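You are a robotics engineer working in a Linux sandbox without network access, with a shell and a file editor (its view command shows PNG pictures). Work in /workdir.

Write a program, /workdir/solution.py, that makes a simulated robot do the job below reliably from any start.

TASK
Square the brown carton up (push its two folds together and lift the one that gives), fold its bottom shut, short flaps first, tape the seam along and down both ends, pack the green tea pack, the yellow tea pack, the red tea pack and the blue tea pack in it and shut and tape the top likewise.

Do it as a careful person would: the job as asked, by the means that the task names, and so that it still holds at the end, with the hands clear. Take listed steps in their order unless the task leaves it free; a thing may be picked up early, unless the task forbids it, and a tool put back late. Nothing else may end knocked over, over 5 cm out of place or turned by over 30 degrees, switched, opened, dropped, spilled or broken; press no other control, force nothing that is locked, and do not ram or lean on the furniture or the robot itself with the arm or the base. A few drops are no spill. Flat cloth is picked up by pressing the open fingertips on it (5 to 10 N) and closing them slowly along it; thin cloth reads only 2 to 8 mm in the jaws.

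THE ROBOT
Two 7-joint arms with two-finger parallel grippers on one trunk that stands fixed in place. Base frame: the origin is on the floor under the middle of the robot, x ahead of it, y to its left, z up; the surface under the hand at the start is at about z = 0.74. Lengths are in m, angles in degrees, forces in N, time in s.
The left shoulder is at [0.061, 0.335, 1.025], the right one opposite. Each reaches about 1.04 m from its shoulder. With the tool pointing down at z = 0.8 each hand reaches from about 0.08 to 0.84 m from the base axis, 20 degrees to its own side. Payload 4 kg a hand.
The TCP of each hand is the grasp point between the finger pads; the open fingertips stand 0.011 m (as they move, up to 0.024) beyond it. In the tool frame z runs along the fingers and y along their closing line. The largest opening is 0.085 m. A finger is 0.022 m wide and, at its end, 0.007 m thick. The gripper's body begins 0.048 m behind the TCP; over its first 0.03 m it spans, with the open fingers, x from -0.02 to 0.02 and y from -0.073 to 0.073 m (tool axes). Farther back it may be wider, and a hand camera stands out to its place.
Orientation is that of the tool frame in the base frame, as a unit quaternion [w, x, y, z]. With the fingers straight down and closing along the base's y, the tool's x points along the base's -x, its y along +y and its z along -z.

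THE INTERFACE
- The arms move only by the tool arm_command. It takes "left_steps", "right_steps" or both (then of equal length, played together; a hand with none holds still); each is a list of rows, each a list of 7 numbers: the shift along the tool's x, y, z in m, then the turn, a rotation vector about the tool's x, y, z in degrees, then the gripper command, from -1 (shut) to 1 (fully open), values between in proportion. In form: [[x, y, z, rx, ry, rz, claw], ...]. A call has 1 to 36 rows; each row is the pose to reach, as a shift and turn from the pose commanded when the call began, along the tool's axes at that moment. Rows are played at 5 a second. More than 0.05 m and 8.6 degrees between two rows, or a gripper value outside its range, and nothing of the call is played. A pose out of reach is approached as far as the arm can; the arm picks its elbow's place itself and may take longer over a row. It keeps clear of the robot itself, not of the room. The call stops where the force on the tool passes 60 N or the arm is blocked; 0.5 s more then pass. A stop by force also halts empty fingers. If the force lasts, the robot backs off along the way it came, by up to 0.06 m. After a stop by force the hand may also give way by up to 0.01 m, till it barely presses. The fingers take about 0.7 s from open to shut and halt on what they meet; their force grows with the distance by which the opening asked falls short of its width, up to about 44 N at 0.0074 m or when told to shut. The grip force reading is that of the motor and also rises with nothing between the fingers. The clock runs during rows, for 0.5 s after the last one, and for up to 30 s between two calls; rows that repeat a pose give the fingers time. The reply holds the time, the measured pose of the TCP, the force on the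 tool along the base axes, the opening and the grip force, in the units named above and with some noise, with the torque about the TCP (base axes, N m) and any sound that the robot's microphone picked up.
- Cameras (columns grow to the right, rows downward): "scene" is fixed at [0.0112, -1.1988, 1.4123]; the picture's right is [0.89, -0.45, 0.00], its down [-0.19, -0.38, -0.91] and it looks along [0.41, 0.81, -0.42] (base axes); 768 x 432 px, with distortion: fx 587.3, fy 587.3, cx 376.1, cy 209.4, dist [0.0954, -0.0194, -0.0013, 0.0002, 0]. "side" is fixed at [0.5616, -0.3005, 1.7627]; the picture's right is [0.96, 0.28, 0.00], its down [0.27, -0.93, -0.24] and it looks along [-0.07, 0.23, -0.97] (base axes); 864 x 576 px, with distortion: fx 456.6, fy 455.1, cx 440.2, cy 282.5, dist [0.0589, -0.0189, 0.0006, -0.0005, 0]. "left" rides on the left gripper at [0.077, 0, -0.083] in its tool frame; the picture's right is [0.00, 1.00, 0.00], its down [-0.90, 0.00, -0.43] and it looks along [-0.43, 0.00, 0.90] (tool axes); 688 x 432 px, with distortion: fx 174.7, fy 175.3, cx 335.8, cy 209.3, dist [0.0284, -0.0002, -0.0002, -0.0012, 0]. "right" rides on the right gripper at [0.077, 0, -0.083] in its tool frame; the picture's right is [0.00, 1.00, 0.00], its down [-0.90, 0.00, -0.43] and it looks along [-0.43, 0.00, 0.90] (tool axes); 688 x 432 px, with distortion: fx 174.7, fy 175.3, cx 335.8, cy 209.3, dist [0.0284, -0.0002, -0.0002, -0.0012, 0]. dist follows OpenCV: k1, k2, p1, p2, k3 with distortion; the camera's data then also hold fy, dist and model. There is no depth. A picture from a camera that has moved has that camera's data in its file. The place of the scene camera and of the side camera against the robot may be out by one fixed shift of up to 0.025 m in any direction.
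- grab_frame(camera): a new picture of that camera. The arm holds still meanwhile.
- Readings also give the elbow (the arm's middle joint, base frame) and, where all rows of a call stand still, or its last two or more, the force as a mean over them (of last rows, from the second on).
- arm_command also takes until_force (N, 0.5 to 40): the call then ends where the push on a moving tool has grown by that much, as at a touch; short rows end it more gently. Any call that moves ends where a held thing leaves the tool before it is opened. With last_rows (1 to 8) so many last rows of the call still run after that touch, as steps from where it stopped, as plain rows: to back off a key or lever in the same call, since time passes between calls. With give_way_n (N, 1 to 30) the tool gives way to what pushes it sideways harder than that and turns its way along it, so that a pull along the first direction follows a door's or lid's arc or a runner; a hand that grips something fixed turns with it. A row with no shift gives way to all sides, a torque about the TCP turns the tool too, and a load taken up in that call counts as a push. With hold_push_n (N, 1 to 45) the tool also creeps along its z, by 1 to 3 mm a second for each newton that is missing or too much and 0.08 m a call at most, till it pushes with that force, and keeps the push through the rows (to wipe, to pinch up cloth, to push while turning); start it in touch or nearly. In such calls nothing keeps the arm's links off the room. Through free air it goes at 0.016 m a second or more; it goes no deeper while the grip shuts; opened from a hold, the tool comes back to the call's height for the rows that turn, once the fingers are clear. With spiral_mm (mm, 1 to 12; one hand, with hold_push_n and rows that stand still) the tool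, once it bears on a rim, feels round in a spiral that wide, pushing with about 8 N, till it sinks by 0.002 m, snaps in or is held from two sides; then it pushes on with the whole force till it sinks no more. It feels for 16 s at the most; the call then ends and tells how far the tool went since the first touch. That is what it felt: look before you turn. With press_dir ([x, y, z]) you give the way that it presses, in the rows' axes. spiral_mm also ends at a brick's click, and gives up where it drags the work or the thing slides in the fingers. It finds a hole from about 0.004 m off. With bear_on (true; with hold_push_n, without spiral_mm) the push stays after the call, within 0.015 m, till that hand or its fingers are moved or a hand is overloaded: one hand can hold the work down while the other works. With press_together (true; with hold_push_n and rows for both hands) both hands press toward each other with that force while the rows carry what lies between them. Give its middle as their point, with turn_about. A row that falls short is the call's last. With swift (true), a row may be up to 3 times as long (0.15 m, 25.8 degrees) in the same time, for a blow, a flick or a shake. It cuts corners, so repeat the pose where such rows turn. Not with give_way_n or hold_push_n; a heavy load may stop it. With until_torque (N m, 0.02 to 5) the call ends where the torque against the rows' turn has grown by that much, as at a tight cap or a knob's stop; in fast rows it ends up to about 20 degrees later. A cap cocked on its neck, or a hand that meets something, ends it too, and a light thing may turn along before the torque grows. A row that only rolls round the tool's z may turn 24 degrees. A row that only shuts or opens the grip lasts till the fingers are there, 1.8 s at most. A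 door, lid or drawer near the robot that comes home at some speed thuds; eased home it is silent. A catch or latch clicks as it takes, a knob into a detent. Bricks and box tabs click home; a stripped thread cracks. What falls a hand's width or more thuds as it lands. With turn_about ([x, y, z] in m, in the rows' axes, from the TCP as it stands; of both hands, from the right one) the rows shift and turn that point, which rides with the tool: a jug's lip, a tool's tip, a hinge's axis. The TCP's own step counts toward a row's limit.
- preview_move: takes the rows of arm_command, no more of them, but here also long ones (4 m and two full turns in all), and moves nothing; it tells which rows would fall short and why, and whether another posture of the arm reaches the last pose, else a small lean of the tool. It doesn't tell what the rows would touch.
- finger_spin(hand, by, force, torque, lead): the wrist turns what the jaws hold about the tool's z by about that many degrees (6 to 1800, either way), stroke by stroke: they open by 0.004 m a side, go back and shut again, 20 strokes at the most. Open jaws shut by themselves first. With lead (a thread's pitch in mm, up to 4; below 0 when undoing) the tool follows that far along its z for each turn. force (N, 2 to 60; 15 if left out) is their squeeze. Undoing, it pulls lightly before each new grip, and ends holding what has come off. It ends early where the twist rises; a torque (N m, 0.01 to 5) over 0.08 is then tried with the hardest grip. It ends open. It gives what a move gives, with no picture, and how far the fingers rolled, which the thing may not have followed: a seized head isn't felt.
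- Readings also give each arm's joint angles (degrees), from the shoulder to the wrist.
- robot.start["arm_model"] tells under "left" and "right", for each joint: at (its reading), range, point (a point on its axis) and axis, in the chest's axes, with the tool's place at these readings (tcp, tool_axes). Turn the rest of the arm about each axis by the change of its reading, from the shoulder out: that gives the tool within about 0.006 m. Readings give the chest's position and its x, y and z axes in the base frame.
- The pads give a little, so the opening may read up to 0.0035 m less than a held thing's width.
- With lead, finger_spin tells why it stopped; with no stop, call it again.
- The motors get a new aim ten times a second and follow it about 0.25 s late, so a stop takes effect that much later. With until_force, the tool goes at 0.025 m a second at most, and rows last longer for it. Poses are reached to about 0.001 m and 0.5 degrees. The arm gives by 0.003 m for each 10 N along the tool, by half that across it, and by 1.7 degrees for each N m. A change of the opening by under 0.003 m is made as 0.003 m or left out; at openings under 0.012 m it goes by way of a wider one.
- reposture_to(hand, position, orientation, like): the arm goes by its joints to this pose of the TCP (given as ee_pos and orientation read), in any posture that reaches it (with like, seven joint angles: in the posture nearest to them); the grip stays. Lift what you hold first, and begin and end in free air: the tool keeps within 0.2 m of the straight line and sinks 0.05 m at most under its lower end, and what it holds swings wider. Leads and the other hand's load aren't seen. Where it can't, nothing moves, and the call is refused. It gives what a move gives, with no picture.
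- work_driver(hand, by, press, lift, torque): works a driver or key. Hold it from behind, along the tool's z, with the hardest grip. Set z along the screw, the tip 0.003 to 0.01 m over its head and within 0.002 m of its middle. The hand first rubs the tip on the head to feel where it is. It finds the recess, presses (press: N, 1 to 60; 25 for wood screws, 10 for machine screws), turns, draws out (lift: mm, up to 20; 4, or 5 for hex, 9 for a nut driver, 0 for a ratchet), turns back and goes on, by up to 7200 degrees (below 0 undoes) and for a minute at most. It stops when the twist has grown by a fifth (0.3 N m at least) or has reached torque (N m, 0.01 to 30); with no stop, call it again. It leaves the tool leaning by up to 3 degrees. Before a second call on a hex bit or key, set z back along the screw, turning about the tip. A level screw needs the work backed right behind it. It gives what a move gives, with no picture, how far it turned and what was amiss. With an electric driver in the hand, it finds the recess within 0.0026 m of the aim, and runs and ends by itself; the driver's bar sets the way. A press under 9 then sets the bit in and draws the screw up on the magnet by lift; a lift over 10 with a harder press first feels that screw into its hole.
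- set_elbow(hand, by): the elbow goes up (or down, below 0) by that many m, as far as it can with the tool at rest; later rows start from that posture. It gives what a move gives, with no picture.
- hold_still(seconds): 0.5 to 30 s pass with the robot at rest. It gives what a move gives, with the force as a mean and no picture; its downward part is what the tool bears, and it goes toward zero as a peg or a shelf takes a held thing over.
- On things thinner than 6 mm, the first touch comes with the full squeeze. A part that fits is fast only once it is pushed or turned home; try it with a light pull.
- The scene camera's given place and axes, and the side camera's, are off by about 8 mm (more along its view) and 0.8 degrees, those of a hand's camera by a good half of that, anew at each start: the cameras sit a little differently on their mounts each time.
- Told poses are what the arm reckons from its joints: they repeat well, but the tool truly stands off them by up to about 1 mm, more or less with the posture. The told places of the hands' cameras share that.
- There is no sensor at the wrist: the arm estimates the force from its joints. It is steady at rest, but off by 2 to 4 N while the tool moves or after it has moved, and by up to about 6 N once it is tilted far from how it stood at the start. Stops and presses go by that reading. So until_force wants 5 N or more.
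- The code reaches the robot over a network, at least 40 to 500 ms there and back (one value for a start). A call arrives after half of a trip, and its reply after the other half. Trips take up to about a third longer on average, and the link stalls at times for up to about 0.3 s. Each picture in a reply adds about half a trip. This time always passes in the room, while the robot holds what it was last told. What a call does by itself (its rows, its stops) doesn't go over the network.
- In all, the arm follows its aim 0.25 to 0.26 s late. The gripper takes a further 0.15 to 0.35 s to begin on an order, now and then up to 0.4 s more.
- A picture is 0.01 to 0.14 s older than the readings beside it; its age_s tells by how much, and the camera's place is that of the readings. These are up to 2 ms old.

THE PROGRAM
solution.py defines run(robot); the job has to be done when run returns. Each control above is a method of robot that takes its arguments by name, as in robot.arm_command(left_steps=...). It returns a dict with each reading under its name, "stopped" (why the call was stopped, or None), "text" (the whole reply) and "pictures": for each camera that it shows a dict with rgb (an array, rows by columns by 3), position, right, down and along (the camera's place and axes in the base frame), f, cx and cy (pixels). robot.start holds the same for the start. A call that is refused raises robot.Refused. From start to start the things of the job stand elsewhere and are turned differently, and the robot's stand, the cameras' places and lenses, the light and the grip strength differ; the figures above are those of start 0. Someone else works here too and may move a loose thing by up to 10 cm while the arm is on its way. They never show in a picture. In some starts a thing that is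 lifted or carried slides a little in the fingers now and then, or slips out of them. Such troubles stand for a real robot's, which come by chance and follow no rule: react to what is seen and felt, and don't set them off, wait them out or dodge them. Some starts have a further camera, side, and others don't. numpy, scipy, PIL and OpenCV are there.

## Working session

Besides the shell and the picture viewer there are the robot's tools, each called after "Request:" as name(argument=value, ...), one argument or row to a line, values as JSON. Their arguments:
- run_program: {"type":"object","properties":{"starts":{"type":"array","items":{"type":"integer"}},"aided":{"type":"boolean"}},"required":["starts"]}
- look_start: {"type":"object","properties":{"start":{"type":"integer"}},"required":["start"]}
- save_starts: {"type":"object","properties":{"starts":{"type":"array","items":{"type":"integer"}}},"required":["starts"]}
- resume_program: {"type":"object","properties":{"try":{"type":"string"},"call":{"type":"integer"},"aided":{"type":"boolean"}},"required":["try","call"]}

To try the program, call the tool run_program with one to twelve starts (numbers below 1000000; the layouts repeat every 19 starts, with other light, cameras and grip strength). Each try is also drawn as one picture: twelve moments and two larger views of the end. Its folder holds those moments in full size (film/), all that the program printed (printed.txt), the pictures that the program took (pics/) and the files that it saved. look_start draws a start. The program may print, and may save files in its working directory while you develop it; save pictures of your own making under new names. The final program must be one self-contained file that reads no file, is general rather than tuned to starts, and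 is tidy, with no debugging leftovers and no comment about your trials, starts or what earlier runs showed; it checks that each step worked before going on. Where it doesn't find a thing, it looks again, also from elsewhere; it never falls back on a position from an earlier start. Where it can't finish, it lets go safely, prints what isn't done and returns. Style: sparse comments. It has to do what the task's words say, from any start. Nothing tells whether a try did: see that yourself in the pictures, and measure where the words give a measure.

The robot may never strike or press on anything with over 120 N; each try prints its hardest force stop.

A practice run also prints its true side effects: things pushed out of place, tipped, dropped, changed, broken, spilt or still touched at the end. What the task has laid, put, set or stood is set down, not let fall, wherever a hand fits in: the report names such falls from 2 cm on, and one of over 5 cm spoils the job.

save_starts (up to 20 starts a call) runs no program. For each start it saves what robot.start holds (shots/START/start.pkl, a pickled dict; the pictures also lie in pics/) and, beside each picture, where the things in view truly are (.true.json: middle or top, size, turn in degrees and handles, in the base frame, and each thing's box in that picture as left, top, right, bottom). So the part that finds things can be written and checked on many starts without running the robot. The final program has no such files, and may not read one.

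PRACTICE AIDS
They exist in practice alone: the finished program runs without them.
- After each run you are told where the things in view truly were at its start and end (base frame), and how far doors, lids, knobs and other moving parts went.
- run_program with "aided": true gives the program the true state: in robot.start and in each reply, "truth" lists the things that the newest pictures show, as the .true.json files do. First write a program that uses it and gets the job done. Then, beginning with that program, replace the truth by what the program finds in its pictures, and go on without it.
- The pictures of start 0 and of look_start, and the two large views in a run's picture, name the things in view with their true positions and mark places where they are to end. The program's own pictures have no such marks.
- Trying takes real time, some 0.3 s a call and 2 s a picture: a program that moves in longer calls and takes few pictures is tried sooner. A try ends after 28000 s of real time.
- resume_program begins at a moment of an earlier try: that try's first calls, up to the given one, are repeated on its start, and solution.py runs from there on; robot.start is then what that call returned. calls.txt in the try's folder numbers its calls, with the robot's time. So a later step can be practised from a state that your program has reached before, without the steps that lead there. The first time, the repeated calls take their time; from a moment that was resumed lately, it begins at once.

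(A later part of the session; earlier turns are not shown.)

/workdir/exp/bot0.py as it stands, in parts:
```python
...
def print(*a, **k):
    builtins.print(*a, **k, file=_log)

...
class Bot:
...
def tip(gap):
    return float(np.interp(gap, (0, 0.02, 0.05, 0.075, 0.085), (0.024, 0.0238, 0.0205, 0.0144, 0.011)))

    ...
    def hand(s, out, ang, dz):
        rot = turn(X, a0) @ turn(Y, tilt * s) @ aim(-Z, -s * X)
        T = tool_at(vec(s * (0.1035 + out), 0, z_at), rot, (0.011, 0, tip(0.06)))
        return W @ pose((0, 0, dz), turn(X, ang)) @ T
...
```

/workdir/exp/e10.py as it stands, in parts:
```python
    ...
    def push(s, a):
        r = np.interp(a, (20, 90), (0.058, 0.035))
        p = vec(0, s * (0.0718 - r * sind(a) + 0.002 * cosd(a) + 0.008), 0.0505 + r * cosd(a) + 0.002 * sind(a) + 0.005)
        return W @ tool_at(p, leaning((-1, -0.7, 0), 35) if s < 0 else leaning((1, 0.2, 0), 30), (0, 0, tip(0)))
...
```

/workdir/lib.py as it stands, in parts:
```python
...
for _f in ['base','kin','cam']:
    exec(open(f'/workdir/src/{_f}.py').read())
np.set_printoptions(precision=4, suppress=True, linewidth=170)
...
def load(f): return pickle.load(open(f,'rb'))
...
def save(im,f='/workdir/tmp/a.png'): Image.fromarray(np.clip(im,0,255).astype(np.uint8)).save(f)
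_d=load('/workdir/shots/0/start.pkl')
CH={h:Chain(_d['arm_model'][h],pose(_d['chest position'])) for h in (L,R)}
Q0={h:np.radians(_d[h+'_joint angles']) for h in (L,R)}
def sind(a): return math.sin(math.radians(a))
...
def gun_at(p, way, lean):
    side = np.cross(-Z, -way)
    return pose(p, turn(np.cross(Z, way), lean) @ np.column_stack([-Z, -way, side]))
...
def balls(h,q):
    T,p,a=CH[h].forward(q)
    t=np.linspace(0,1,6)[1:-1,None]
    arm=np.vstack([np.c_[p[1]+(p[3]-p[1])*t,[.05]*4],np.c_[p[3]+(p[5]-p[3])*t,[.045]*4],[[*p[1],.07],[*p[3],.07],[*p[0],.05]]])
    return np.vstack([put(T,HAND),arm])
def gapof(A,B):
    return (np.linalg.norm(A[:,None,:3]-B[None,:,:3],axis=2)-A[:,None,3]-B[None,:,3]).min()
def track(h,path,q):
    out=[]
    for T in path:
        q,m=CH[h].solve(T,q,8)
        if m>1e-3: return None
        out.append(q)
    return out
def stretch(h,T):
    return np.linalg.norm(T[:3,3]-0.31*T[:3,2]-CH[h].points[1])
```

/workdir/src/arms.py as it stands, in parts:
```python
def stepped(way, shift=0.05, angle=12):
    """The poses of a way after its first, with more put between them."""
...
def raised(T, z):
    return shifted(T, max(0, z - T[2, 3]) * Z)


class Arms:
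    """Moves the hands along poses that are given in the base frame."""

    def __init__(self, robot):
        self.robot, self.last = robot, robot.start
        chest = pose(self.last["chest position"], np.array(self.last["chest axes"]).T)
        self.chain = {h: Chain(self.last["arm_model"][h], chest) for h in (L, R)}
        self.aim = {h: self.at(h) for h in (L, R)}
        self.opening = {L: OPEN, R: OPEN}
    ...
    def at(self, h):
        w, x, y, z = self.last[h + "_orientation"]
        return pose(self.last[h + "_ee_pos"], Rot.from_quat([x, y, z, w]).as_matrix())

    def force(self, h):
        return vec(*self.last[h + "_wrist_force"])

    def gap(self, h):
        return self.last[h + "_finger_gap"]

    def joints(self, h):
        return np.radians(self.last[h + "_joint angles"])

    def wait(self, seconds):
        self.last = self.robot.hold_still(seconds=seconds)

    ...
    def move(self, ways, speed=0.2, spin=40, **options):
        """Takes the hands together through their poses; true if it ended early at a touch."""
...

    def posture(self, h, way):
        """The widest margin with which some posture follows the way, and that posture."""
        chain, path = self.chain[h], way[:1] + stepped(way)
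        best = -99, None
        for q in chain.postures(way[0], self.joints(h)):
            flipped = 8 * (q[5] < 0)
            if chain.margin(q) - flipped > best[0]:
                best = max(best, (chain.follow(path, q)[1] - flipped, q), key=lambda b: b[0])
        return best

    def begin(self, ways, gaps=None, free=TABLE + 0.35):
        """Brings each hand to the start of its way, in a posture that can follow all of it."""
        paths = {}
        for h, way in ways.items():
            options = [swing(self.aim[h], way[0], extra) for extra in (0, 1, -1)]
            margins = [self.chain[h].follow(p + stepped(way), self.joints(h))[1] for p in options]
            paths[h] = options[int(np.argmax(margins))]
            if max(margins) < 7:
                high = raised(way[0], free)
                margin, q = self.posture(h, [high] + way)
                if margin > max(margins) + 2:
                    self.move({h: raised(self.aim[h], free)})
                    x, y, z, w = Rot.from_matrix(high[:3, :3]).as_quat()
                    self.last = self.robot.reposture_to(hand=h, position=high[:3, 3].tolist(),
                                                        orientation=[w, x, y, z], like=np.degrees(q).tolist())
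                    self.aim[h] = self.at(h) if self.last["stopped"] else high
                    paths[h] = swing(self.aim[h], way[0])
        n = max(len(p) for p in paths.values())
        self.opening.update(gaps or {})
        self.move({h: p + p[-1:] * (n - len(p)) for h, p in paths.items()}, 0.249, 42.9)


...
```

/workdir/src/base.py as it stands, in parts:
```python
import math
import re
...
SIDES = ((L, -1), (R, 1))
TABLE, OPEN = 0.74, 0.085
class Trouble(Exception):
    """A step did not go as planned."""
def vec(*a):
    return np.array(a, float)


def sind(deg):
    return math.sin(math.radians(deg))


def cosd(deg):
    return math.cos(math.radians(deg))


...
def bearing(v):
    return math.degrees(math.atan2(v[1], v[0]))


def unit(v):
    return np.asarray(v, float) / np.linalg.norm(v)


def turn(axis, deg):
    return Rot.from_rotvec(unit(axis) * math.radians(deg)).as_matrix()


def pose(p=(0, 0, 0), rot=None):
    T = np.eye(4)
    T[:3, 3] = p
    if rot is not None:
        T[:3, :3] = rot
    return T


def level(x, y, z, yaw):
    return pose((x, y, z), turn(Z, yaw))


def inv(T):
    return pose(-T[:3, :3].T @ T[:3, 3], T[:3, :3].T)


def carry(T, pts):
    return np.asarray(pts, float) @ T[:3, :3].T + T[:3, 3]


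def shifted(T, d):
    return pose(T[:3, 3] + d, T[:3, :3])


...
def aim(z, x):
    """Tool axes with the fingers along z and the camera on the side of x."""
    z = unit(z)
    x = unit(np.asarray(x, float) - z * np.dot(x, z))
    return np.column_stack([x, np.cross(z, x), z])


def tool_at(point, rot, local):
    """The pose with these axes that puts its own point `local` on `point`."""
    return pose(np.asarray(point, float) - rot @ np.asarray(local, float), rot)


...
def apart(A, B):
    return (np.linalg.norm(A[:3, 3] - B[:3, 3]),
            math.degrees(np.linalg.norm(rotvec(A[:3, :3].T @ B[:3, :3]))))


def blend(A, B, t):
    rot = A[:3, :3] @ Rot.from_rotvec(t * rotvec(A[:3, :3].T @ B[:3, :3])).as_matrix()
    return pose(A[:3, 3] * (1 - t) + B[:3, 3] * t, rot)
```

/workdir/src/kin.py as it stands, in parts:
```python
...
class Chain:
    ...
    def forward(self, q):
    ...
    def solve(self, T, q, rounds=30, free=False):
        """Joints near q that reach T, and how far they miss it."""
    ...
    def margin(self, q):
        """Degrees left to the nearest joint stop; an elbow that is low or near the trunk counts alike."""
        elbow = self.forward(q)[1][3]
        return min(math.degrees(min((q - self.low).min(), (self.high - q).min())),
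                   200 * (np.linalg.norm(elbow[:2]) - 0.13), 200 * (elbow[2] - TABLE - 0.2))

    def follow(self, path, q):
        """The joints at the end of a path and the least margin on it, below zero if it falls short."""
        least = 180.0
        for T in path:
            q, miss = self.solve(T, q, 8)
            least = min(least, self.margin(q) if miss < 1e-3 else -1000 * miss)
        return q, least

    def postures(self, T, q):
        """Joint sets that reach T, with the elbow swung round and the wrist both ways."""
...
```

```bash
cd /workdir && cat > src/box.py <<'EOF'


LONG, WIDE, CARD = 0.2, 0.14, 0.0035
HALF = (vec(LONG, WIDE) + CARD) / 2
HINGE, FLAP = (0.047, 0.0505), (0.07, 0.072)
LID = HINGE[1] + CARD / 2
PACK = vec(0.07, 0.052, 0.08)
COLOURS = ("green", "yellow", "red", "blue")
ROLLER = 0.011


@dataclasses.dataclass
class Box:
    """The carton. Its x runs along the long walls, its z toward the end that is worked on."""

    x: float
    y: float
    yaw: float
    wall: float = 2
    flaps: tuple = (0, 0, 0, 0)
    lying: bool = True
    sealed: bool = False

    def but(self, **changes):
        return dataclasses.replace(self, **changes)

    def middle(self):
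        if self.lying:
            height = CARD + WIDE / 2 * sind(self.wall)
        else:
            height = LID if self.sealed else HINGE[1] + FLAP[1] - 0.001
        return level(self.x, self.y, TABLE + height, self.yaw)

    def frame(self):
        return self.middle() @ pose(rot=turn(X, 90 * self.lying))


def flap_frame(i, angle):
    """On the hinge of flap i (-x, +x, -y, +y): z runs up the flap, x out of its outer face."""
    return level(0, 0, 0, (180, 0, -90, 90)[i]) @ pose((HALF[i // 2], 0, HINGE[i // 2]), turn(Y, -angle))
EOF
cat > src/job.py <<'EOF'


GUN_GRIP = pose((-0.19, 0.031, 0), turn(Y, -20) @ aim(-Z, X))
ROLL_YAW, FOLD_YAW = -95, -104


def leaning(to, deg, camera=1):
    """Fingers down, the hand leaning toward `to`, with its camera on the upper side (1) or under (-1)."""
    return turn(np.cross(Z, to), deg) @ aim(-Z, -camera * unit(to))


def pushing(i, angle, height, rot, finger, half, along=0.0):
    """The tool pose whose fingertip, of half sizes `half`, holds flap i at that angle."""
    F = flap_frame(i, angle)
    out = CARD / 2 + np.abs(F[:3, 0] @ rot[:, :2]) @ half
    return tool_at(carry(F, (out, along, height)), rot, finger)


def taping(x, z, lean, push=(0, 0)):
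    """The tool pose that has the gun's roller at x, z over the seam, pushing with that force."""
    rot = turn(Y, -lean) @ np.column_stack([-Z, X, -Y])
    T = pose((x, 0, z), rot) @ GUN_GRIP
    force, lever = vec(push[0], 0, push[1]), vec(x, 0, z) - T[:3, 3]
    return shifted(T, 0.0008 * force + 0.04 * np.cross(np.cross(lever, force), lever))


class Job:
    def __init__(self, robot):
        self.arms = Arms(robot)
        self.eyes = Eyes(robot, self.arms)
        self.box = self.gun = self.room = None
        self.packs = {}

    def high(self):
        """A height at which the hands pass over the carton."""
        return max(TABLE + 0.2, self.box.middle()[2, 3] + (0.14 if self.box.lying else 0.18))

    def hover(self, ways, gaps=None):
        self.arms.begin({h: [raised(w[0], self.high())] + w for h, w in ways.items()}, gaps)

    def rise(self, *hands):
        self.arms.move({h: raised(self.arms.aim[h], self.high()) for h in hands or (L, R)})

    def approach(self, plan, gaps):
        """Hovers over the ways that `plan` gives for the carton, till a look finds it still there."""
        for _ in range(4):
            before = self.box
            self.hover(plan(), gaps)
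            self.find_box()
            if np.dot(apart(before.middle(), self.box.middle()), (1, 0.003)) < 0.04:
                return plan()
        raise Trouble("the carton does not stay in one place")

    def easiest(self, h, ways):
        margins = []
        for way in ways:
            margins.append(self.arms.posture(h, [raised(way[0], self.high())] + way)[0])
            if margins[-1] > 12:
                break
        return ways[int(np.argmax(margins))]

    def park(self, h):
        side = dict(SIDES)[h]
        self.arms.begin({h: [pose((0.42, -0.42 * side, TABLE + 0.32), aim(-Z, X))]})

    def survey(self):
        views = []
        for x, y, z, spin, ahead, inward in ((0.47, 0.18, 0.35, 0, 0, 0), (0.38, 0.22, 0.3, 70, 0.2, 0.7),
                                             (0.36, 0.3, 0.33, 170, 0.5, 0), (0.44, 0.22, 0.3, 240, 0, 0),
                                             (0.48, 0.14, 0.3, 160, 0.4, 0.2)):
            self.arms.begin({h: [pose((x, -0.15 - s * y, TABLE + z),
                                      aim((ahead, s * inward, -1), turn(Z, -s * spin) @ -X))] for h, s in SIDES})
            views += self.eyes.look(L, R)
        self.learn(views)

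    def lay_out(self):
        """Slides the flat carton to where both hands have room at its folds."""
        def plan():
            goal = self.box.but(**self.room.flat_place()).middle()
            return {h: [blend(self.box.middle(), goal, t) @ tool_at((0.12 * s, 0, 0.004), leaning(s * X, 15), (0, 0, 0.016))
                        for t in np.linspace(0, 1, 6)] for h, s in SIDES}
        ways = self.approach(plan, {L: 0.075, R: 0.075})
        self.arms.move({h: shifted(w[0], 0.015 * Z) for h, w in ways.items()})
        self.arms.move({h: [shifted(T, -0.006 * Z) for T in w] for h, w in ways.items()}, 0.05, 20)
        self.rise()

    def open_up(self):
        """Pushes the folds together and lifts the right one, which gives."""
        def plan():
            C = self.front_wall()
            ways = {L: [], R: []}
            for a, over in ((2, -0.012), (2, 0.022), (5, 0.022), (8, 0.016), (15, 0.01), (22, 0.008), (30, 0.005), (40, 0.004)):
                slide, bulge = 0.13 * (1 - cosd(a)), CARD * sind(a)
                spots = {L: (slide - LONG / 2 - bulge + over, 0, 0.003),
                         R: (slide + LONG / 2 + WIDE * cosd(a) + bulge - over, 0, 0.003 + WIDE * (sind(a) - sind(2)))}
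                for h, s in SIDES:
                    ways[h].append(C @ tool_at(spots[h], aim(-Z, -s * X), (0.011, 0, tip(0.075))))
            return ways
        ways = self.approach(plan, {L: 0.075, R: 0.075})
        self.arms.move({h: w[0] for h, w in ways.items()})
        self.arms.move({h: w[1:] for h, w in ways.items()}, 0.05)
        along = self.box.middle()[:3, 0]
        self.arms.move({R: shifted(ways[R][-1], 0.045 * along - 0.028 * Z)}, 0.05)
        self.arms.move({L: shifted(ways[L][-1], -0.012 * along)})
        self.rise()
        self.box = self.box.but(x=self.box.x + 0.03 * along[0], y=self.box.y + 0.03 * along[1], wall=12)

    def front_wall(self):
        """The middle of the wall on which the carton lies, on the table."""
        return level(self.box.x, self.box.y, TABLE, self.box.yaw) @ pose((-WIDE / 2 * cosd(self.box.wall), 0, 0))

    def square_up(self):
        """Pushes the raised fold on past the square, since the card springs back."""
        def plan():
            C, first = self.front_wall(), self.box.wall
            self.slide = float(np.clip(carry(inv(C), self.room.work_place())[0] + 0.04, 0, 0.16))
            ways = {L: [], R: []}
            for a, off in [(first - 2, 0.016)] + [(a, 0) for a in np.linspace(first, 97, 18)]:
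                slide = self.slide * np.interp(a, (max(first, 25), max(first + 1, 85)), (0, 1))
                x = slide - LONG / 2 - CARD * sind(a) + np.interp(a, (15, 50), (0.008, 0.004)) * (not off) - off
                lean = np.interp(a, (30, 90), (0, 50))
                x += min(0.022 * sind(lean) * cosd(a) / sind(a), 0.012)
                ways[L].append(C @ tool_at((x, 0, 0.003 + 0.022 * sind(lean)), leaning(-X, lean), (0.011, 0, tip(0.075))))
                ways[R].append(C @ on_top(slide + off, a, 0.002))
            return ways

        def on_top(slide, a, above):
            rot = turn(Y, np.interp(a, (95, 125), (20, -3))) @ aim(-Z, Y)
            spot = slide + LONG / 2 + WIDE * cosd(a) - 0.051, 0, 2 * CARD + WIDE * sind(a) + above
            return tool_at(spot, rot, (0, -0.025, tip(0.05)))
        ways = self.approach(plan, {L: 0.075, R: 0.05})
        C = self.front_wall()
        self.arms.move({h: w[0] for h, w in ways.items()})
        self.arms.move({h: w[1:] for h, w in ways.items()}, 0.06)
        self.arms.move({R: C @ on_top(self.slide, 97, -0.004)}, 0.05)
        self.arms.move({L: [shifted(ways[L][-1], C[:3, :3] @ d) for d in (vec(-0.02, 0, 0.02), vec(-0.09, 0, 0.2))]})
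        self.arms.move({R: [C @ on_top(self.slide, a, -0.004) for a in np.arange(100, 138, 2.5)]}, 0.05)
        self.arms.wait(8)
        self.arms.move({R: [C @ on_top(self.slide, a, 0) for a in range(130, 84, -5)]}, 0.06)
        x, y, _ = carry(C, (self.slide, 0, 0))
        self.box = self.box.but(x=x, y=y, wall=88)
        self.rise()

    def squeeze(self, frames, half, holds):
        """Both hands' ways that press the walls at +-half along x and follow the frames."""
        ways = {}
        for h, s in SIDES:
            options = []
            for spot, tilt, lean, camera in holds:
                rot = turn(X, lean) @ leaning(s * X, tilt, camera)
                steps = [(frames[0], 0.035), (frames[0], 0.012)] + [(F, -0.007) for F in frames] + [(frames[-1], 0.025)]
                options.append([F @ tool_at(spot + s * (half + CARD / 2 + out) * X, rot, (0.011 * camera, 0, tip(0.06)))
                                for F, out in steps])
            ways[h] = self.easiest(h, options)
        return ways

    def handle(self, plan, goal):
        ways = self.approach(plan, {L: 0.06, R: 0.06})
        self.arms.move({h: w[:2] for h, w in ways.items()})
        self.arms.move({h: w[2] for h, w in ways.items()}, 0.03)
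        self.arms.move({h: w[3:-1] for h, w in ways.items()}, 0.08, 30)
        self.arms.move({h: w[-1] for h, w in ways.items()}, 0.04)
        self.box = goal
        self.rise()

    def roll(self):
        """Rolls the carton a quarter turn away from the robot."""
        x, y, _ = self.room.work_place()
        goal = self.box.but(x=x, y=y, yaw=FOLD_YAW, lying=False)
        if not self.box.lying:
            goal = goal.but(yaw=ROLL_YAW, lying=True, sealed=True, flaps=(0, 0, 0, 0))

        def plan():
            A, B = self.box.middle(), goal.middle()
            out, under = B[2, 3] - TABLE, A[2, 3] - TABLE
            frames = [A]
            for a in range(0, 91, 6):
                F = blend(A, B, a / 90) @ pose(rot=turn(X, -a))
                F[2, 3] = TABLE + under * cosd(a) + out * sind(a) + 0.01
                frames.append(F)
            frames.append(shifted(frames[-1], -0.009 * Z))
            spot = vec(0, -0.01, 0.02) if self.box.lying else vec(0, -0.02, 0.01)
            return self.squeeze(frames, HALF[0], [(spot, 58, 55, 1), (spot, 66, 50, 1)])
        self.handle(plan, goal)

    def swivel(self, x, y, yaw):
        """Turns the carton on the table by its long walls."""
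        goal = self.box.but(x=x, y=y, yaw=yaw)

        def plan():
            A, B = (b.middle() @ level(0, 0, 0, 90) for b in (self.box, goal))
            lift = 0.005 * (not self.box.sealed) * Z
            frames = [A] + [shifted(blend(A, B, t), lift) for t in np.linspace(0, 1, 12)] + [B]
            return self.squeeze(frames, HALF[1], [(0.015 * Z, 28, 0, 1), (0.015 * Z, 20, 0, -1)])
        self.handle(plan, goal)

    def fold(self):
        """Folds the short flaps, then the long ones over them."""
        arms = self.arms
        low, upright = leaning(-X, 65), aim(-Z, Y)

        def left(a):
            height = np.interp(a, (45, 80), (0.055, 0.028))
            return self.box.middle() @ pushing(0, a, height, low, (0, 0, tip(0)), (0.011, 0.007), 0.008)

        def right(a):
            return self.box.middle() @ pushing(1, a, 0.056, upright, (0, 0.046, tip(OPEN)), (0.011, 0.0035), 0.03)

        def pinch(a, back=0.0):
            turned = flap_frame(2, a) @ inv(flap_frame(2, 0))
            return self.box.middle() @ turned @ tool_at((-0.083, -HALF[1], HINGE[1] + 0.052), low, (0, 0, back))

        def far(a):
            height = np.interp(a, (20, 90), (0.056, 0.036))
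            return self.box.middle() @ pushing(3, a, height, upright, (0, 0, tip(OPEN)), (0.011, 0))

        self.approach(lambda: {L: [left(-25), left(80), pinch(0, 0.06), pinch(0), pinch(66)],
                               R: [right(-25), right(90), far(-20), far(88)]}, {L: 0, R: OPEN})
        arms.move({L: left(-25), R: right(-25)})
        angles = [(a, a) for a in range(-15, 46, 10)] + [(a, 45) for a in (55, 65, 75)] + [(80, a) for a in range(50, 91, 10)]
        arms.move({L: [left(a) for a, _ in angles], R: [right(a) for _, a in angles]}, 0.05)
        arms.move({L: left(80) @ pose((0.005, 0, -0.06))})
        arms.opening[L] = 0.035
        arms.move({L: [pinch(0, 0.065), pinch(0)]}, 0.1)
        arms.grip({L: 0})
        arms.move({L: [pinch(a) for a in (3, 6, 9, 12, *range(18, 67, 6))]})
        over = self.box.middle()[2, 3] + HINGE[1] + FLAP[1] + 0.025
        arms.move({R: [raised(right(90), over), raised(far(-20), over), far(-20)]})
        arms.move({R: [far(a) for a in range(-12, 89, 10)]}, 0.05)
        arms.move({L: [pinch(a) for a in (60, 54, 48)]})
        arms.grip({L: 0.016})
        arms.move({L: pinch(48, 0.06), R: raised(far(88), over)}, 0.08)
        self.box = self.box.but(flaps=(85, 85, 38, 48))
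        self.rise()

    def take_gun(self, use):
        arms = self.arms
        for _ in range(4):
            before = self.gun
            grip = self.gun @ GUN_GRIP
            back = grip @ pose((0, 0, -0.12))
            arms.begin({R: [raised(back, self.high()), back, grip, raised(grip, use[0][2, 3])] + use}, {R: 0.06})
            arms.move({R: back})
            self.find_gun()
            if np.dot(apart(before, self.gun), (1, 0.003)) < 0.03:
                break
        grip = self.gun @ GUN_GRIP
        arms.move({R: [grip @ pose((0, 0, -0.05)), grip]}, 0.15)
        arms.grip({R: 0})
        arms.move({R: [raised(grip, use[0][2, 3]), use[0]]})

    def lay_gun(self):
        arms = self.arms
        grip = self.gun @ GUN_GRIP
        arms.move({R: [raised(grip, arms.aim[R][2, 3]), shifted(grip, 0.012 * Z)]})
        arms.move({R: shifted(grip, -0.004 * Z)}, until_force=7)
        arms.grip({R: 0.06})
        arms.move({R: grip @ pose((0, 0, -0.08))})
        self.rise(R)

    def tape(self):
        """Runs one strip up the far wall, along the seam and down the near wall."""
        arms = self.arms
        wall, top = HALF[0] + CARD / 2 + ROLLER, LID + ROLLER
        start = [taping(0.11, 0.16, -5), taping(wall + 0.02, 0.1, -5), taping(wall + 0.02, 0, -5)]
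        first = [taping(wall, 0, -5, (-7, 0)), taping(wall, top - 0.006, -5, (-7, 0)), taping(0.08, top, -5, (0, -8)),
                 taping(0.0, top, -10, (0, -8))]
        second = [taping(-0.04, top, 15, (0, -8)), taping(-0.09, top, 48, (0, -8))]
        last = [taping(-wall + ROLLER * (1 - sind(a)), LID + ROLLER * cosd(a), 48, (7 * sind(a), -7 * cosd(a)))
                for a in (0, 30, 60, 90)] + [taping(-wall, 0, 48, (7, 0))]
        cut = [taping(-wall, 0, 25, (5, 0)), taping(-wall - 0.025, 0.005, 35), taping(-wall - 0.02, 0.14, 35)]

        def seam(way):
            return [self.box.middle() @ level(0, 0, 0, 180) @ T for T in way]

        def hold(z):
            return seam([tool_at((-0.08, 0, LID + z), leaning(-X, 12, -1), (0.011, 0, tip(0.075)))])[0]

        def brace(z, out=0.0):
            return seam([tool_at((0.02, 0.045 + out, LID + z), leaning(Y, 45), (-0.011, 0, tip(0.075)))])[0]

        self.approach(lambda: {L: [hold(0), hold(0.05), brace(0.05, 0.06), brace(0)]}, {L: 0.075})
        arms.move({L: hold(0.06)})
        arms.move({L: hold(-0.012)}, 0.05)
        self.take_gun(seam(start + first + second + last + cut))
        arms.move({R: seam(start)})
        arms.move({R: seam(first)}, 0.04)
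        arms.move({L: hold(0.03)}, 0.06)
        arms.move({L: [shifted(hold(0.05), -0.14 * self.box.middle()[:3, 1]), brace(0.05, 0.1)]})
        arms.move({R: seam(second)}, 0.05, 20)
        arms.move({L: [brace(0.05), brace(0.01)]})
        arms.move({L: brace(-0.012)}, 0.04)
        arms.move({R: seam(last)}, 0.03)
        arms.move({R: seam(cut)}, 0.08, 20)
        self.box = self.box.but(flaps=(90, 90, 90, 90))
        self.rise(L)
        self.lay_gun()

    def to_tape(self):
        self.swivel(*self.room.tape_place())

    def to_roll(self):
        self.swivel(*self.room.work_place()[:2], ROLL_YAW)

    def steps(self):
        return [self.survey, self.lay_out, self.open_up, self.square_up, self.roll, self.fold, self.to_tape, self.tape,
                self.to_roll, self.roll, self.roll, self.fold, self.to_tape, self.tape]
EOF
sed -i 's/^import math$/import dataclasses\nimport math/' src/base.py
cat > dev/mock.py <<'EOF'
"""Kinematic dry run of the job."""
import sys
from lib import *
for _f in ['arms','box','job']:
    exec(compile(open(f'/workdir/src/{_f}.py').read(),_f,'exec'))
class Mock:
    def __init__(s):
        s.q=dict(Q0); s.t=0; s.reset(); s.start=dict(_d0); s.start.update(s.reply())
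    def reset(s): s.m={L:99,R:99}; s.c=9; s.notes=[]; s.st={L:0,R:0}
    def reply(s,text=''):
        r={'stopped':None,'text':text,'clock':s.t}
        for h in (L,R):
            T=CH[h].forward(s.q[h])[0]; x,y,z,w=Rot.from_matrix(T[:3,:3]).as_quat()
            r.update({h+'_ee_pos':T[:3,3],h+'_orientation':[w,x,y,z],h+'_joint angles':np.degrees(s.q[h]),h+'_wrist_force':[0,0,0],h+'_finger_gap':0.02})
        return r
    def arm_command(s,**k):
        hs=[h for h in (L,R) if h+'_steps' in k]; base={h:s.job.arms.aim[h] for h in hs}
        for i in range(len(k[hs[0]+'_steps'])):
            for h in hs:
                r=k[h+'_steps'][i]; T=base[h]@pose(r[:3],Rot.from_rotvec(np.radians(r[3:6])).as_matrix())
                s.q[h],miss=CH[h].solve(T,s.q[h],12); s.m[h]=min(s.m[h],CH[h].margin(s.q[h]) if miss<1e-3 else -1000*miss); s.st[h]=max(s.st[h],stretch(h,T))
            s.c=min(s.c,gapof(balls(L,s.q[L])[6:],balls(R,s.q[R])[6:])); s.t+=0.2
        s.t+=0.8
        return s.reply()
    def hold_still(s,seconds): s.t+=seconds; return s.reply()
    def reposture_to(s,hand,like,**k):
        s.notes.append(f'REPOST {hand[0]} {np.degrees(s.q[hand]).round()} -> {np.round(like)}'); s.q[hand]=np.radians(like); s.t+=5; return s.reply()
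_d0=load('/workdir/shots/0/start.pkl')
def apart_most(a,b): return 0
class Eyes:
    def __init__(s,*a): pass
    def look(s,*h): return []
class Room:
    def __init__(s,edge,packs): s.edge,s.packs=edge,packs
    def flat_place(s): return dict(x=s.edge+0.17,y=s.packs-0.22,yaw=-90)
    def work_place(s): return vec(s.edge+0.17,s.packs-0.26,TABLE)
    def tape_place(s):
        x,y=max(s.edge+0.13,0.38),min(s.packs-0.15,-0.17)
        return x,y,bearing((x-0.057,y+0.335))-180
def dry(edge,packs,gun):
    m=Mock(); j=m.job=Job(m); j.room=Room(edge,packs); j.box=Box(edge+0.17,packs-0.24,-80); j.gun=level(*gun[:2],0.769,gun[2])@pose((0.141,-0.049,0))
    j.learn=j.find_box=j.find_gun=lambda *a,**k:None
    print('layout',edge,packs,gun)
    for f in j.steps():
        m.reset(); f()
        print('  %-9s t %3d margin %3d %3d stretch %.2f %.2f clear %.3f'%(f.__name__,m.t,m.m[L],m.m[R],m.st[L],m.st[R],m.c),*m.notes)
LAY={16:(0.21,0.03,(0.45,-0.52,7)),9:(0.37,0.04,(0.66,-0.5,3)),14:(0.3,-0.12,(0.53,-0.66,15)),1:(0.37,-0.05,(0.68,-0.58,-5))}
if __name__=='__main__':
    for k in sys.argv[1:]: dry(*LAY[int(k)])
EOF
time ./py dev/mock.py 16 9
```

```text
layout 0.21 0.03 (0.45, -0.52, 7)
  survey    t  18 margin  26  16 stretch 0.63 0.56 clear 0.177 REPOST r [-120.  -30.  -46.  116.  -47.   82.   94.] -> [ -8.  10.   2.  88.  -0.  83. -50.]
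  lay_out   t  27 margin  39  15 stretch 0.51 0.43 clear 0.092
  open_up   t  39 margin  38  20 stretch 0.53 0.44 clear 0.108
  square_up t  70 margin  16  22 stretch 0.53 0.46 clear 0.124
  roll      t  98 margin   0  13 stretch 0.58 0.53 clear 0.204 REPOST l [-16.   8. -53. 115. 126. -34. -95.] -> [   5.   60. -106.  136.  -49.  -86.  139.] REPOST r [-16.  11.   6.  90. -18.  90.  33.] -> [-75.  35. -29.  98. 137. -95.  11.]
  fold      t 133 margin  28   6 stretch 0.56 0.52 clear 0.072 REPOST r [ -46.   29.   -1.   94.  143. -110.  -75.] -> [-63.  13. -78.  94.  13.  83. -31.]
  to_tape   t 151 margin  22  12 stretch 0.59 0.63 clear 0.086 REPOST l [  1.  44. -32.  83. -53.  78.  67.] -> [ 55.  36. -56.  70.  57.  90. -92.]
  tape      t 214 margin   7 -56 stretch 0.68 0.69 clear 0.063
  to_roll   t 232 margin  15   4 stretch 0.62 0.66 clear 0.045 REPOST r [-105.   47. -115.  100.   43.   81.   -3.] -> [-36.  24. -39.  80. -10.  93. 116.]
  roll      t 256 margin   2 -32 stretch 0.64 0.68 clear 0.049 REPOST l [ 64.  38. -42.  59.  52.  92. -94.] -> [ -31.   39.  -80.  132. -146.   23. -114.] REPOST r [ -6.  45. -40.  45.  13. 117. 150.] -> [-116.   68. -101.  120.   -4.   53.  139.]
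  roll      t 283 margin   5  13 stretch 0.56 0.49 clear 0.284
  fold      t 312 margin  26  25 stretch 0.56 0.48 clear 0.072
  to_tape   t 334 margin  19   8 stretch 0.58 0.63 clear 0.066 REPOST l [-10.  53. -57.  82. -35.  66.  55.] -> [ 51.  41. -69.  70.  66.  96. -96.]
  tape      t 398 margin   4   5 stretch 0.65 0.66 clear 0.054
layout 0.37 0.04 (0.66, -0.5, 3)
  survey    t  18 margin  26  16 stretch 0.63 0.56 clear 0.177 REPOST r [-120.  -30.  -46.  116.  -47.   82.   94.] -> [ -8.  10.   2.  88.  -0.  83. -50.]
  lay_out   t  27 margin  40  36 stretch 0.61 0.56 clear 0.087
  open_up   t  39 margin  27  49 stretch 0.63 0.57 clear 0.108
  square_up t  70 margin  28  38 stretch 0.63 0.60 clear 0.124
  roll      t  99 margin  21  12 stretch 0.71 0.65 clear 0.284 REPOST l [ -23.   60. -100.   91.   53.   48.    8.] -> [-19.  48. -77. 118. -11. -25. 110.] REPOST r [-12.  32.   2.  58. -20.  98.  23.] -> [-60.  48. -36.  75. 136. -87.  -6.]
  fold      t 133 margin  26   7 stretch 0.70 0.66 clear 0.072 REPOST r [ -38.   44.  -10.   66.  135. -109.  -96.] -> [  6.  24.   6.  67.  -3.  89. -14.]AttributeError: 'NoneType' object has no attribute 'degrees'

The above exception was the direct cause of the following exception:

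Traceback (most recent call last):
  File "/workdir/dev/mock.py", line 49, in <module>
    for k in sys.argv[1:]: dry(*LAY[int(k)])
                           ~~~^^^^^^^^^^^^^^
  File "/workdir/dev/mock.py", line 45, in dry
    m.reset(); f()
               ~^^
  File "job", line 300, in to_tape
  File "job", line 195, in swivel
  File "job", line 158, in handle
  File "job", line 48, in approach
    if __name__=='__main__':
                ^^^^^^^^^^^^
  File "job", line 39, in hover
    return x,y,bearing((x-0.057,y+0.335))-180
  File "arms", line 110, in begin
TypeError: loop of ufunc does not support argument 0 of type NoneType which has no callable degrees method

real	0m26.269s
user	0m25.930s
sys	0m0.142s
```

```bash
cd /workdir && grep -h -B2 -A2 "reposture" runs/*/log.txt | sed -E 's/ (err|F|T) \[[^]]*\]//g' | cut -c1-170 | head -40; grep -h -B1 -A1 repost runs/012_start18/calls.txt
```

```text
  prepare left direct margin 28
  prepare right direct margin -1
  reposture right 27 [-101.   84.  -89.  110.   16.   47.  136.]
[75.6] repost r [ 0.4526 -0.447   0.9741] 0.3deg gap 0.05 0.1 q [-100.   84.  -90.  110.   16.   47.  136.]
[78.6]  l [ 0.4964 -0.146   0.8134] 0.3deg gap 0.0596 0.0 q [ -7.  84. -57. 112.  25. -34. 117.]
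--
{'name': 'red tape gun', 'centre': [0.49, -0.56, 0.769], 'size': [0.307, 0.125, 0.058], 'yaw': 1.0, 'tilt': 0, 'foot_top_z': [0.74, 0.798], 'handles': [[0.397, -0.58, 0.7
  prepare right direct margin -1
  reposture right 7 [-117.   73. -112.  130.   78.   53.  -21.]
[13.0] repost r [ 0.3824 -0.5796  0.9687] 0.3deg gap 0.0851 0.0 q [-118.   72. -111.  130.   76.   50.  -20.]
[17.6] at r [ 0.4318 -0.5786  0.7682] 0.3deg gap 0.0603 0.2 q [-106.   97.  -84.  133.  123.   51.  -35.]
--
{'centre': [0.602, -0.511, 0.769], 'yaw': 7.0}
  prepare right direct margin -1
  reposture right 12 [-102.   75. -111.  125.   89.   47.  -29.]
[207.1] repost r [ 0.4885 -0.543   1.0095] 0.2deg gap 0.0848 0.0 q [-102.   73. -109.  125.   88.   45.  -29.]
[219.9] up r [ 0.4443 -0.5297  1.1065] 0.2deg gap 0.03 28.5 q [ -85.   73. -139.  105.   71.   95.  132.]
38 68.7 s arm_command
39 75.6 s reposture_to
40 76.8 s arm_command
```

```bash
cd /workdir && python3 - <<'EOF'
s=open('src/arms.py').read()
a=s.index('    def posture(self'); b=s.index('    def begin(')
s=s[:a]+'''    def posture(self, h, way):
        """A posture that follows the way, not needlessly far from the present one, and its margin."""
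        chain, path, now = self.chain[h], way[:1] + stepped(way), self.joints(h)
        best = -1e9, -1e9, now
        for q in chain.postures(way[0], now):
            cost = np.abs(q - now).max() + 5 * (q[5] * now[5] < -0.8)
            if worth(chain.margin(q)) - cost > best[0]:
                margin = chain.follow(path, q)[1]
                best = max(best, (worth(margin) - cost, margin, q), key=lambda b: b[0])
        return best[1:]

'''+s[b:]
s=s.replace('''class Arms:''','''def worth(margin):
    return min(margin, 12 + 0.1 * margin)


class Arms:''')
open('src/arms.py','w').write(s)
s=open('dev/mock.py').read()
s=s.replace('''def dry(''','''_begin=Arms.begin
def begin(self,ways,*a,**k):
    if os.environ.get('V'):
        for h,w in ways.items():
            if len(w)>1:
                m,q=self.posture(h,w[1:]); qs=track(h,w[1:2]+stepped(w[1:]),q)
                j='-' if qs is None else np.unravel_index(np.argmin(np.minimum(CH[h].high-np.array(qs),np.array(qs)-CH[h].low)),(len(qs),7))
                self.robot.notes.append('%s[%d j%s@%s %d %d]'%(h[0],max(m,-99),qs and j[1]+1,qs and '%d/%d'%(j[0],len(qs)),max(-99,self.posture(h,w)[0]),max(-99,self.posture(h,w+[raised(w[-1],w[0][2,3])])[0])))
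    return _begin(self,ways,*a,**k)
Arms.begin=begin
def dry(''').replace("s.notes.append(f'REPOST {hand[0]} {np.degrees(s.q[hand]).round()} -> {np.round(like)}')","s.notes.append(f'RE{hand[0]}{np.abs(np.degrees(s.q[hand])-like).max():.0f}'+'F'*int(like[5]*s.q[hand][5]<0))")
open('dev/mock.py','w').write(s)
EOF
export V=1; (./py dev/mock.py 16 14 > tmp/o1.txt 2>&1 &  ./py dev/mock.py 9 1 > tmp/o2.txt 2>&1; wait); cat tmp/o1.txt tmp/o2.txt | grep -v -E "survey|lay_out|open_up" | sed 's/stretch//; s/margin//; s/clear//'
```

```text
layout 0.21 0.03 (0.45, -0.52, 7)
  square_up t  70   16  22  0.53 0.46  0.124 l[24 j5@18/19 24 23] r[28 j4@3/19 28 28]
  roll      t  98    0  12  0.58 0.53  0.198 l[3 j4@0/21 0 0] r[9 j7@0/21 13 13] REl184 REr131
  fold      t 128   28  28  0.56 0.52  0.072 l[28 j4@4/13 28 28] r[31 j4@1/7 32 32]
  to_tape   t 146   23  14  0.59 0.63  0.084 l[23 j4@16/17 23 23] r[36 j4@15/17 16 16] REl137
  tape      t 218   10 -56  0.69 0.69  0.064 l[16 j4@10/13 16 16] REl116 r[-55 jNone@None -55 -55] REr77
  to_roll   t 236   10   3  0.62 0.66  0.050 l[21 j4@0/17 21 21] r[24 j6@16/17 24 5] REr121
  roll      t 260    6 -34  0.64 0.68  0.054 l[7 j4@0/21 6 6] r[16 j4@3/21 17 17] REl115 REr102
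  roll      t 284    7  14  0.56 0.49  0.284 l[11 j4@0/21 7 7] r[14 j4@4/21 14 14] REl72F
  fold      t 314   26  25  0.56 0.48  0.072 l[26 j4@4/13 26 26] r[24 j4@0/7 23 23]
  to_tape   t 335   19   7  0.58 0.63  0.066 l[19 j4@16/17 19 19] r[33 j7@0/17 16 16] REl147
  tape      t 399    4   5  0.65 0.66  0.054 l[11 j4@10/13 11 11] r[5 j6@17/52 5 5]
layout 0.3 -0.12 (0.53, -0.66, 15)
  square_up t  70   21  26  0.69 0.60  0.124 l[44 j4@4/19 28 28] r[44 j6@14/19 34 34]
  roll      t  99   18   5  0.72 0.68  0.115 l[23 j4@19/21 23 23] r[7 j7@0/21 10 10] REl109F REr123
  fold      t 128   24   7  0.71 0.64  0.072 l[31 j4@12/13 31 29] r[46 j6@4/7 40 39]
  to_tape   t 146    0 -166  0.73 0.74  -0.052 l[27 j6@0/17 14 14] r[7 j6@0/17 -99 -99]
  tape      t 215  -18 -198  0.74 0.76  0.041 l[19 j6@1/13 -99 -99] r[-99 jNone@None -99 -99] REr64
  to_roll   t 236  -104 -44  0.77 0.71  -0.053 l[14 j4@14/17 14 -23] r[23 j6@16/17 22 0] REl48
  roll      t 261  -177 -144  0.78 0.73  -0.060 l[14 j5@3/21 14 12] r[7 j6@20/21 7 -56] REl137F REr148
  roll      t 284   15 -112  0.72 0.70  0.262 l[19 j4@19/21 18 18] r[9 j6@20/21 11 10] REr75
  fold      t 314   15  12  0.71 0.63  0.072 l[23 j6@12/13 22 22] r[41 j4@2/7 41 41]
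  to_tape   t 329   -5  10  0.70 0.69  -0.040 l[29 j6@0/17 22 22] r[32 j6@0/17 11 11]
  tape      t 398   20 -141  0.72 0.72  0.058 l[27 j6@1/13 20 20] r[-99 jNone@None -99 -99] REr104
layout 0.37 0.04 (0.66, -0.5, 3)
  square_up t  70   28  32  0.63 0.60  0.124 l[47 j4@18/19 41 41] r[49 j6@15/19 40 40]
  roll      t  99   12  13  0.73 0.65  0.235 l[20 j4@0/21 18 18] r[11 j7@0/21 14 14] REl77F REr115
  fold      t 128   19  27  0.71 0.66  0.072 l[27 j6@12/13 27 24] r[37 j6@4/7 36 33]
  to_tape   t 144   18 -169  0.67 0.80  -0.008 l[40 j4@16/17 34 34] r[-99 jNone@None -99 -99]
  tape      t 212   11 -170  0.71 0.81  0.013 l[27 j6@2/14 20 20] r[-99 jNone@None -99 -99] REr81
  to_roll   t 229   12 -99  0.64 0.77  -0.024 l[37 j4@0/17 39 30] r[7 j6@16/17 7 -97] REr105
  roll      t 250   16 -128  0.65 0.79  -0.027 l[26 j4@0/21 26 26] r[17 j6@20/21 18 13] REr148
  roll      t 267   16  16  0.72 0.62  0.268 l[21 j6@20/21 20 16] r[16 j7@0/21 15 15]
  fold      t 297   20  31  0.71 0.63  0.072 l[22 j6@12/13 22 21] r[47 j6@4/7 47 44]
  to_tape   t 318   15 -118  0.70 0.78  0.002 l[29 j7@14/17 28 19] r[-99 jNone@None -99 -99] REl232
  tape      t 391    2 -121  0.71 0.77  0.035 l[29 j4@11/14 27 27] REl293 r[-99 jNone@None -99 -99] REr80
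layout 0.37 -0.05 (0.68, -0.58, -5)
  square_up t  70   22  26  0.68 0.63  0.124 l[42 j6@4/19 29 29] r[43 j6@14/19 33 33]
  roll      t  99    9   8  0.73 0.67  0.198 l[12 j4@19/21 12 12] r[10 j7@0/21 10 10] REl109F REr110
  fold      t 128   11  14  0.73 0.65  0.072 l[11 j6@11/13 11 8] r[38 j6@4/7 36 34]
  to_tape   t 151    7 -191  0.73 0.80  -0.036 l[19 j7@14/17 18 13] r[-99 jNone@None -99 -99] REl251
  tape      t 223   -1 -245  0.73 0.81  -0.096 l[26 j6@1/13 10 10] r[-99 jNone@None -99 -99] REr197
  to_roll   t 249    0 -102  0.72 0.77  -0.057 l[31 j6@14/17 32 20] r[9 j6@16/17 9 -99] REl226F REr76
  roll      t 273   -9 -129  0.74 0.79  -0.062 l[14 j5@18/21 29 29] r[11 j6@20/21 11 -12] REl170F REr136
  roll      t 297  -12   8  0.74 0.67  0.300 l[-6 jNone@None -6 -6] r[11 j7@0/21 12 12] REl115F
  fold      t 333  -21  21  0.74 0.63  0.072 l[-1 jNone@None -1 -1] r[48 j6@4/7 48 46] REl86
  to_tape   t 355    3 -133  0.73 0.78  -0.040 l[22 j7@14/17 22 14] r[-99 jNone@None -99 -99] REl253
  tape      t 423   -1 -127  0.70 0.78  0.042 l[15 j7@12/13 15 14] r[-99 jNone@None -99 -99]
```

```bash
cd /workdir && cat > tmp/t3.py <<'EOF'
from lib import *
import sys
zc=float(sys.argv[1])
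D=(0.33,0.38,0.43,0.48,0.52)
print(zc,'dist',D,' each: psi offset -15 -8 0 8 15')
for beta,cam in ((-25,-1),(-12,-1),(0,1),(12,1),(25,1)):
    row=[]
    for d in D:
      for off in (-15,-8,0,8,15):
        W=level(0.057+d*cosd(15),-0.335+d*sind(15),zc,15+off)
        grip=pose((-0.19,0.031,0),turn(Y,-beta)@aim(-Z,X))
        P=[(0.135,0.0,0),(0.1,0.0,0),(0.10,0.06,0),(0.05,0.06,0),(0.0,0.06,0),(-0.04,0.06,20),(-0.09,0.06,46),(-0.105,0.05,46),(-0.105,0.0,46),(-0.11,0,25)]
        path=[W@gun_at((a,0,b),-X,l)@grip for a,b,l in P]
        best=-1
        for q in CH[R].postures(path[0],Q0[R]):
            if CH[R].margin(q)>best: best=max(best,CH[R].follow(path,q)[1])
        row.append("%2d"%best)
      row.append('|')
    print('b%3d'%beta,*row)
EOF
(./py tmp/t3.py 0.8613 > tmp/o3.txt &  ./py tmp/t3.py 0.792 > tmp/o4.txt; wait); cat tmp/o3.txt tmp/o4.txt
```

```text
0.8613 dist (0.33, 0.38, 0.43, 0.48, 0.52)  each: psi offset -15 -8 0 8 15
b-25  8 14 21 18  9 | 13 19 19 16  9 | 18 24 18 10  5 | 22 19 12 -1 -1 | 19 14 -1 -1 -1 |
b-12  5 12 19 19 14 |  8 16 24 20 13 | 13 21 22 13  5 | 19 24 14 -1 -1 | 24 17 -1 -1 -1 |
b  0  2  9 17 24 17 |  4 12 21 20 15 |  8 16 23 15  5 | 13 21 15 -1 -1 | 17 20 -1 -1 -1 |
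b 12 -1  6 14 22 21 | -1  7 16 23 15 |  2 10 20 15  5 |  6 15 15 -1 -1 | 10 18 -1 -1 -1 |
b 25 -1  3 11 19 20 | -1  3 12 21 16 | -1  5 14 15  5 | -1  8 14 -1 -1 |  3 12 -1 -1 -1 |
0.792 dist (0.33, 0.38, 0.43, 0.48, 0.52)  each: psi offset -15 -8 0 8 15
b-25 11 17 20 12 10 | 16 17 15 12  5 | 20 15 10  6  0 | 17 10  4 -1 -1 | 11  2 -1 -1 -1 |
b-12  6 13 20 20 14 | 10 17 24 15 11 | 14 22 18 11  2 | 20 18 10 -1 -1 | 20 12 -1 -1 -1 |
b  0  2  9 17 25 20 |  4 12 21 21 13 |  8 16 24 13  4 | 13 21 14 -1 -1 | 17 18 -1 -1 -1 |
b 12 -1  6 14 22 22 | -1  7 16 24 18 |  1 10 20 17  8 |  6 14 18 -1 -1 | 10 19 -1 -1 -1 |
b 25 -1  0  9 17 24 | -1  0 10 19 21 | -1  2 12 20 12 | -1  6 16  4 -1 |  0 10 -1 -1 -1 |
```

```bash
cd /workdir && cat > tmp/t6.py <<'EOF'
from lib import *
import sys
h=sys.argv[1]; s=-1 if h==L else 1
def places(edge,packs):
    x,y=max(edge+0.13,0.39),min(packs-0.15,-0.2); d=math.hypot(x-.057,y+.335)
    return (max(edge+0.15,0.42),packs-0.25,-104),(x,y,bearing((x-0.057,y+0.335))+np.interp(d,(.33,.52),(9,-10))-180)
P=[places(*a) for a in ((0.21,0.03),(0.3,-0.12),(0.37,0.04),(0.37,-0.05))]
if h==L: print(np.round(P,2).tolist())
for wall,half,opts in (('long',0.0735,[(t,l,c) for t,c in ((28,1),(15,-1)) for l in (0,20,40)]),('end',0.1035,[(t,l,c) for t,c in ((28,1),(20,-1)) for l in (-20,-35,-50)])):
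 for tilt,lean,cam in opts:
  row=[]
  for A,B in P:
   for z in (0.8613,0.792):
    fr=[blend(level(*A[:2],z,A[2]),level(*B[:2],z,B[2]),t)@level(0,0,0,90*(wall=='long')) for t in np.linspace(0,1,6)]
    T=tool_at((s*half,0,0.015),turn(X,s*lean)@leaning(s*X,tilt,cam),(0.011*cam,0,0.018))
    path=[shifted(fr[0]@T,0.05*Z)]+[F@T for F in fr]+[shifted(fr[-1]@T,0.05*Z)]
    best=-1
    for q in CH[h].postures(path[0],Q0[h]):
        if q[5]>0 and CH[h].margin(q)>best: best=max(best,CH[h].follow(path,q)[1])
    row.append('%2d'%best)
   row.append('|')
  print(h,wall,tilt,'%3d %2d'%(lean,cam),*row)
EOF
(./py tmp/t6.py left > tmp/o1.txt &  ./py tmp/t6.py right > tmp/o2.txt; wait); cat tmp/o1.txt tmp/o2.txt
```

```text
[[[0.42, -0.22, -104.0], [0.39, -0.2, -151.86]], [[0.45, -0.37, -104.0], [0.43, -0.27, -165.98]], [[0.52, -0.21, -104.0], [0.5, -0.2, -167.36]], [[0.52, -0.3, -104.0], [0.5, -0.2, -167.36]]]
left long 28   0  1 32 29 | 26 30 | 43 43 | 34 38 |
left long 28  20  1 31 28 | 37 37 | 40 34 | 40 34 |
left long 28  40  1 22 21 | 20 28 | 29 31 | 28 32 |
left long 15   0 -1 36 42 | 11 19 |  6  8 |  7  8 |
left long 15  20 -1 34 34 | 10  9 | -1 -1 | -1 -1 |
left long 15  40 -1 31 30 |  1  8 | 17 26 |  8 19 |
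left end 28 -20  1 38 35 | -1 -1 | -1 -1 | -1 -1 |
left end 28 -35  1 26 24 | 26 32 | -1 -1 | -1 -1 |
left end 28 -50  1 15 15 | 38 26 | 28 22 | 29 22 |
left end 20 -20 -1 41 37 | -1 14 | -1 -1 | -1 -1 |
left end 20 -35 -1 25 20 | 19 15 | 27 30 | 26 30 |
left end 20 -50 -1 10 11 | 11  4 | 14 12 |  6  8 |
right long 28   0  1 21 29 | 11 17 |  0 11 |  0 10 |
right long 28  20  1 26 26 | 11 17 | 14 20 |  8 13 |
right long 28  40  1 17 16 | 12 16 | 17 16 |  9 12 |
right long 15   0 -1 37 34 | 32 36 | 23 33 | 23 33 |
right long 15  20 -1 21 17 | 23 19 | 31 27 | 30 27 |
right long 15  40 -1  7  4 |  8  5 | 12 10 | 12 10 |
right end 28 -20  1 -1 -1 | -1 -1 | -1 -1 |  0 -1 |
right end 28 -35  1  0 -1 |  0 -1 |  2 -1 |  2 -1 |
right end 28 -50  1  7  6 |  0  6 |  6  5 | -1  5 |
right end 20 -20 -1  0 -1 |  1 -1 |  7  2 |  7  2 |
right end 20 -35 -1  6  2 |  6  3 | 10  7 | 10  7 |
right end 20 -50 -1 12 12 | -1  6 |  4 11 | -1  2 |
```

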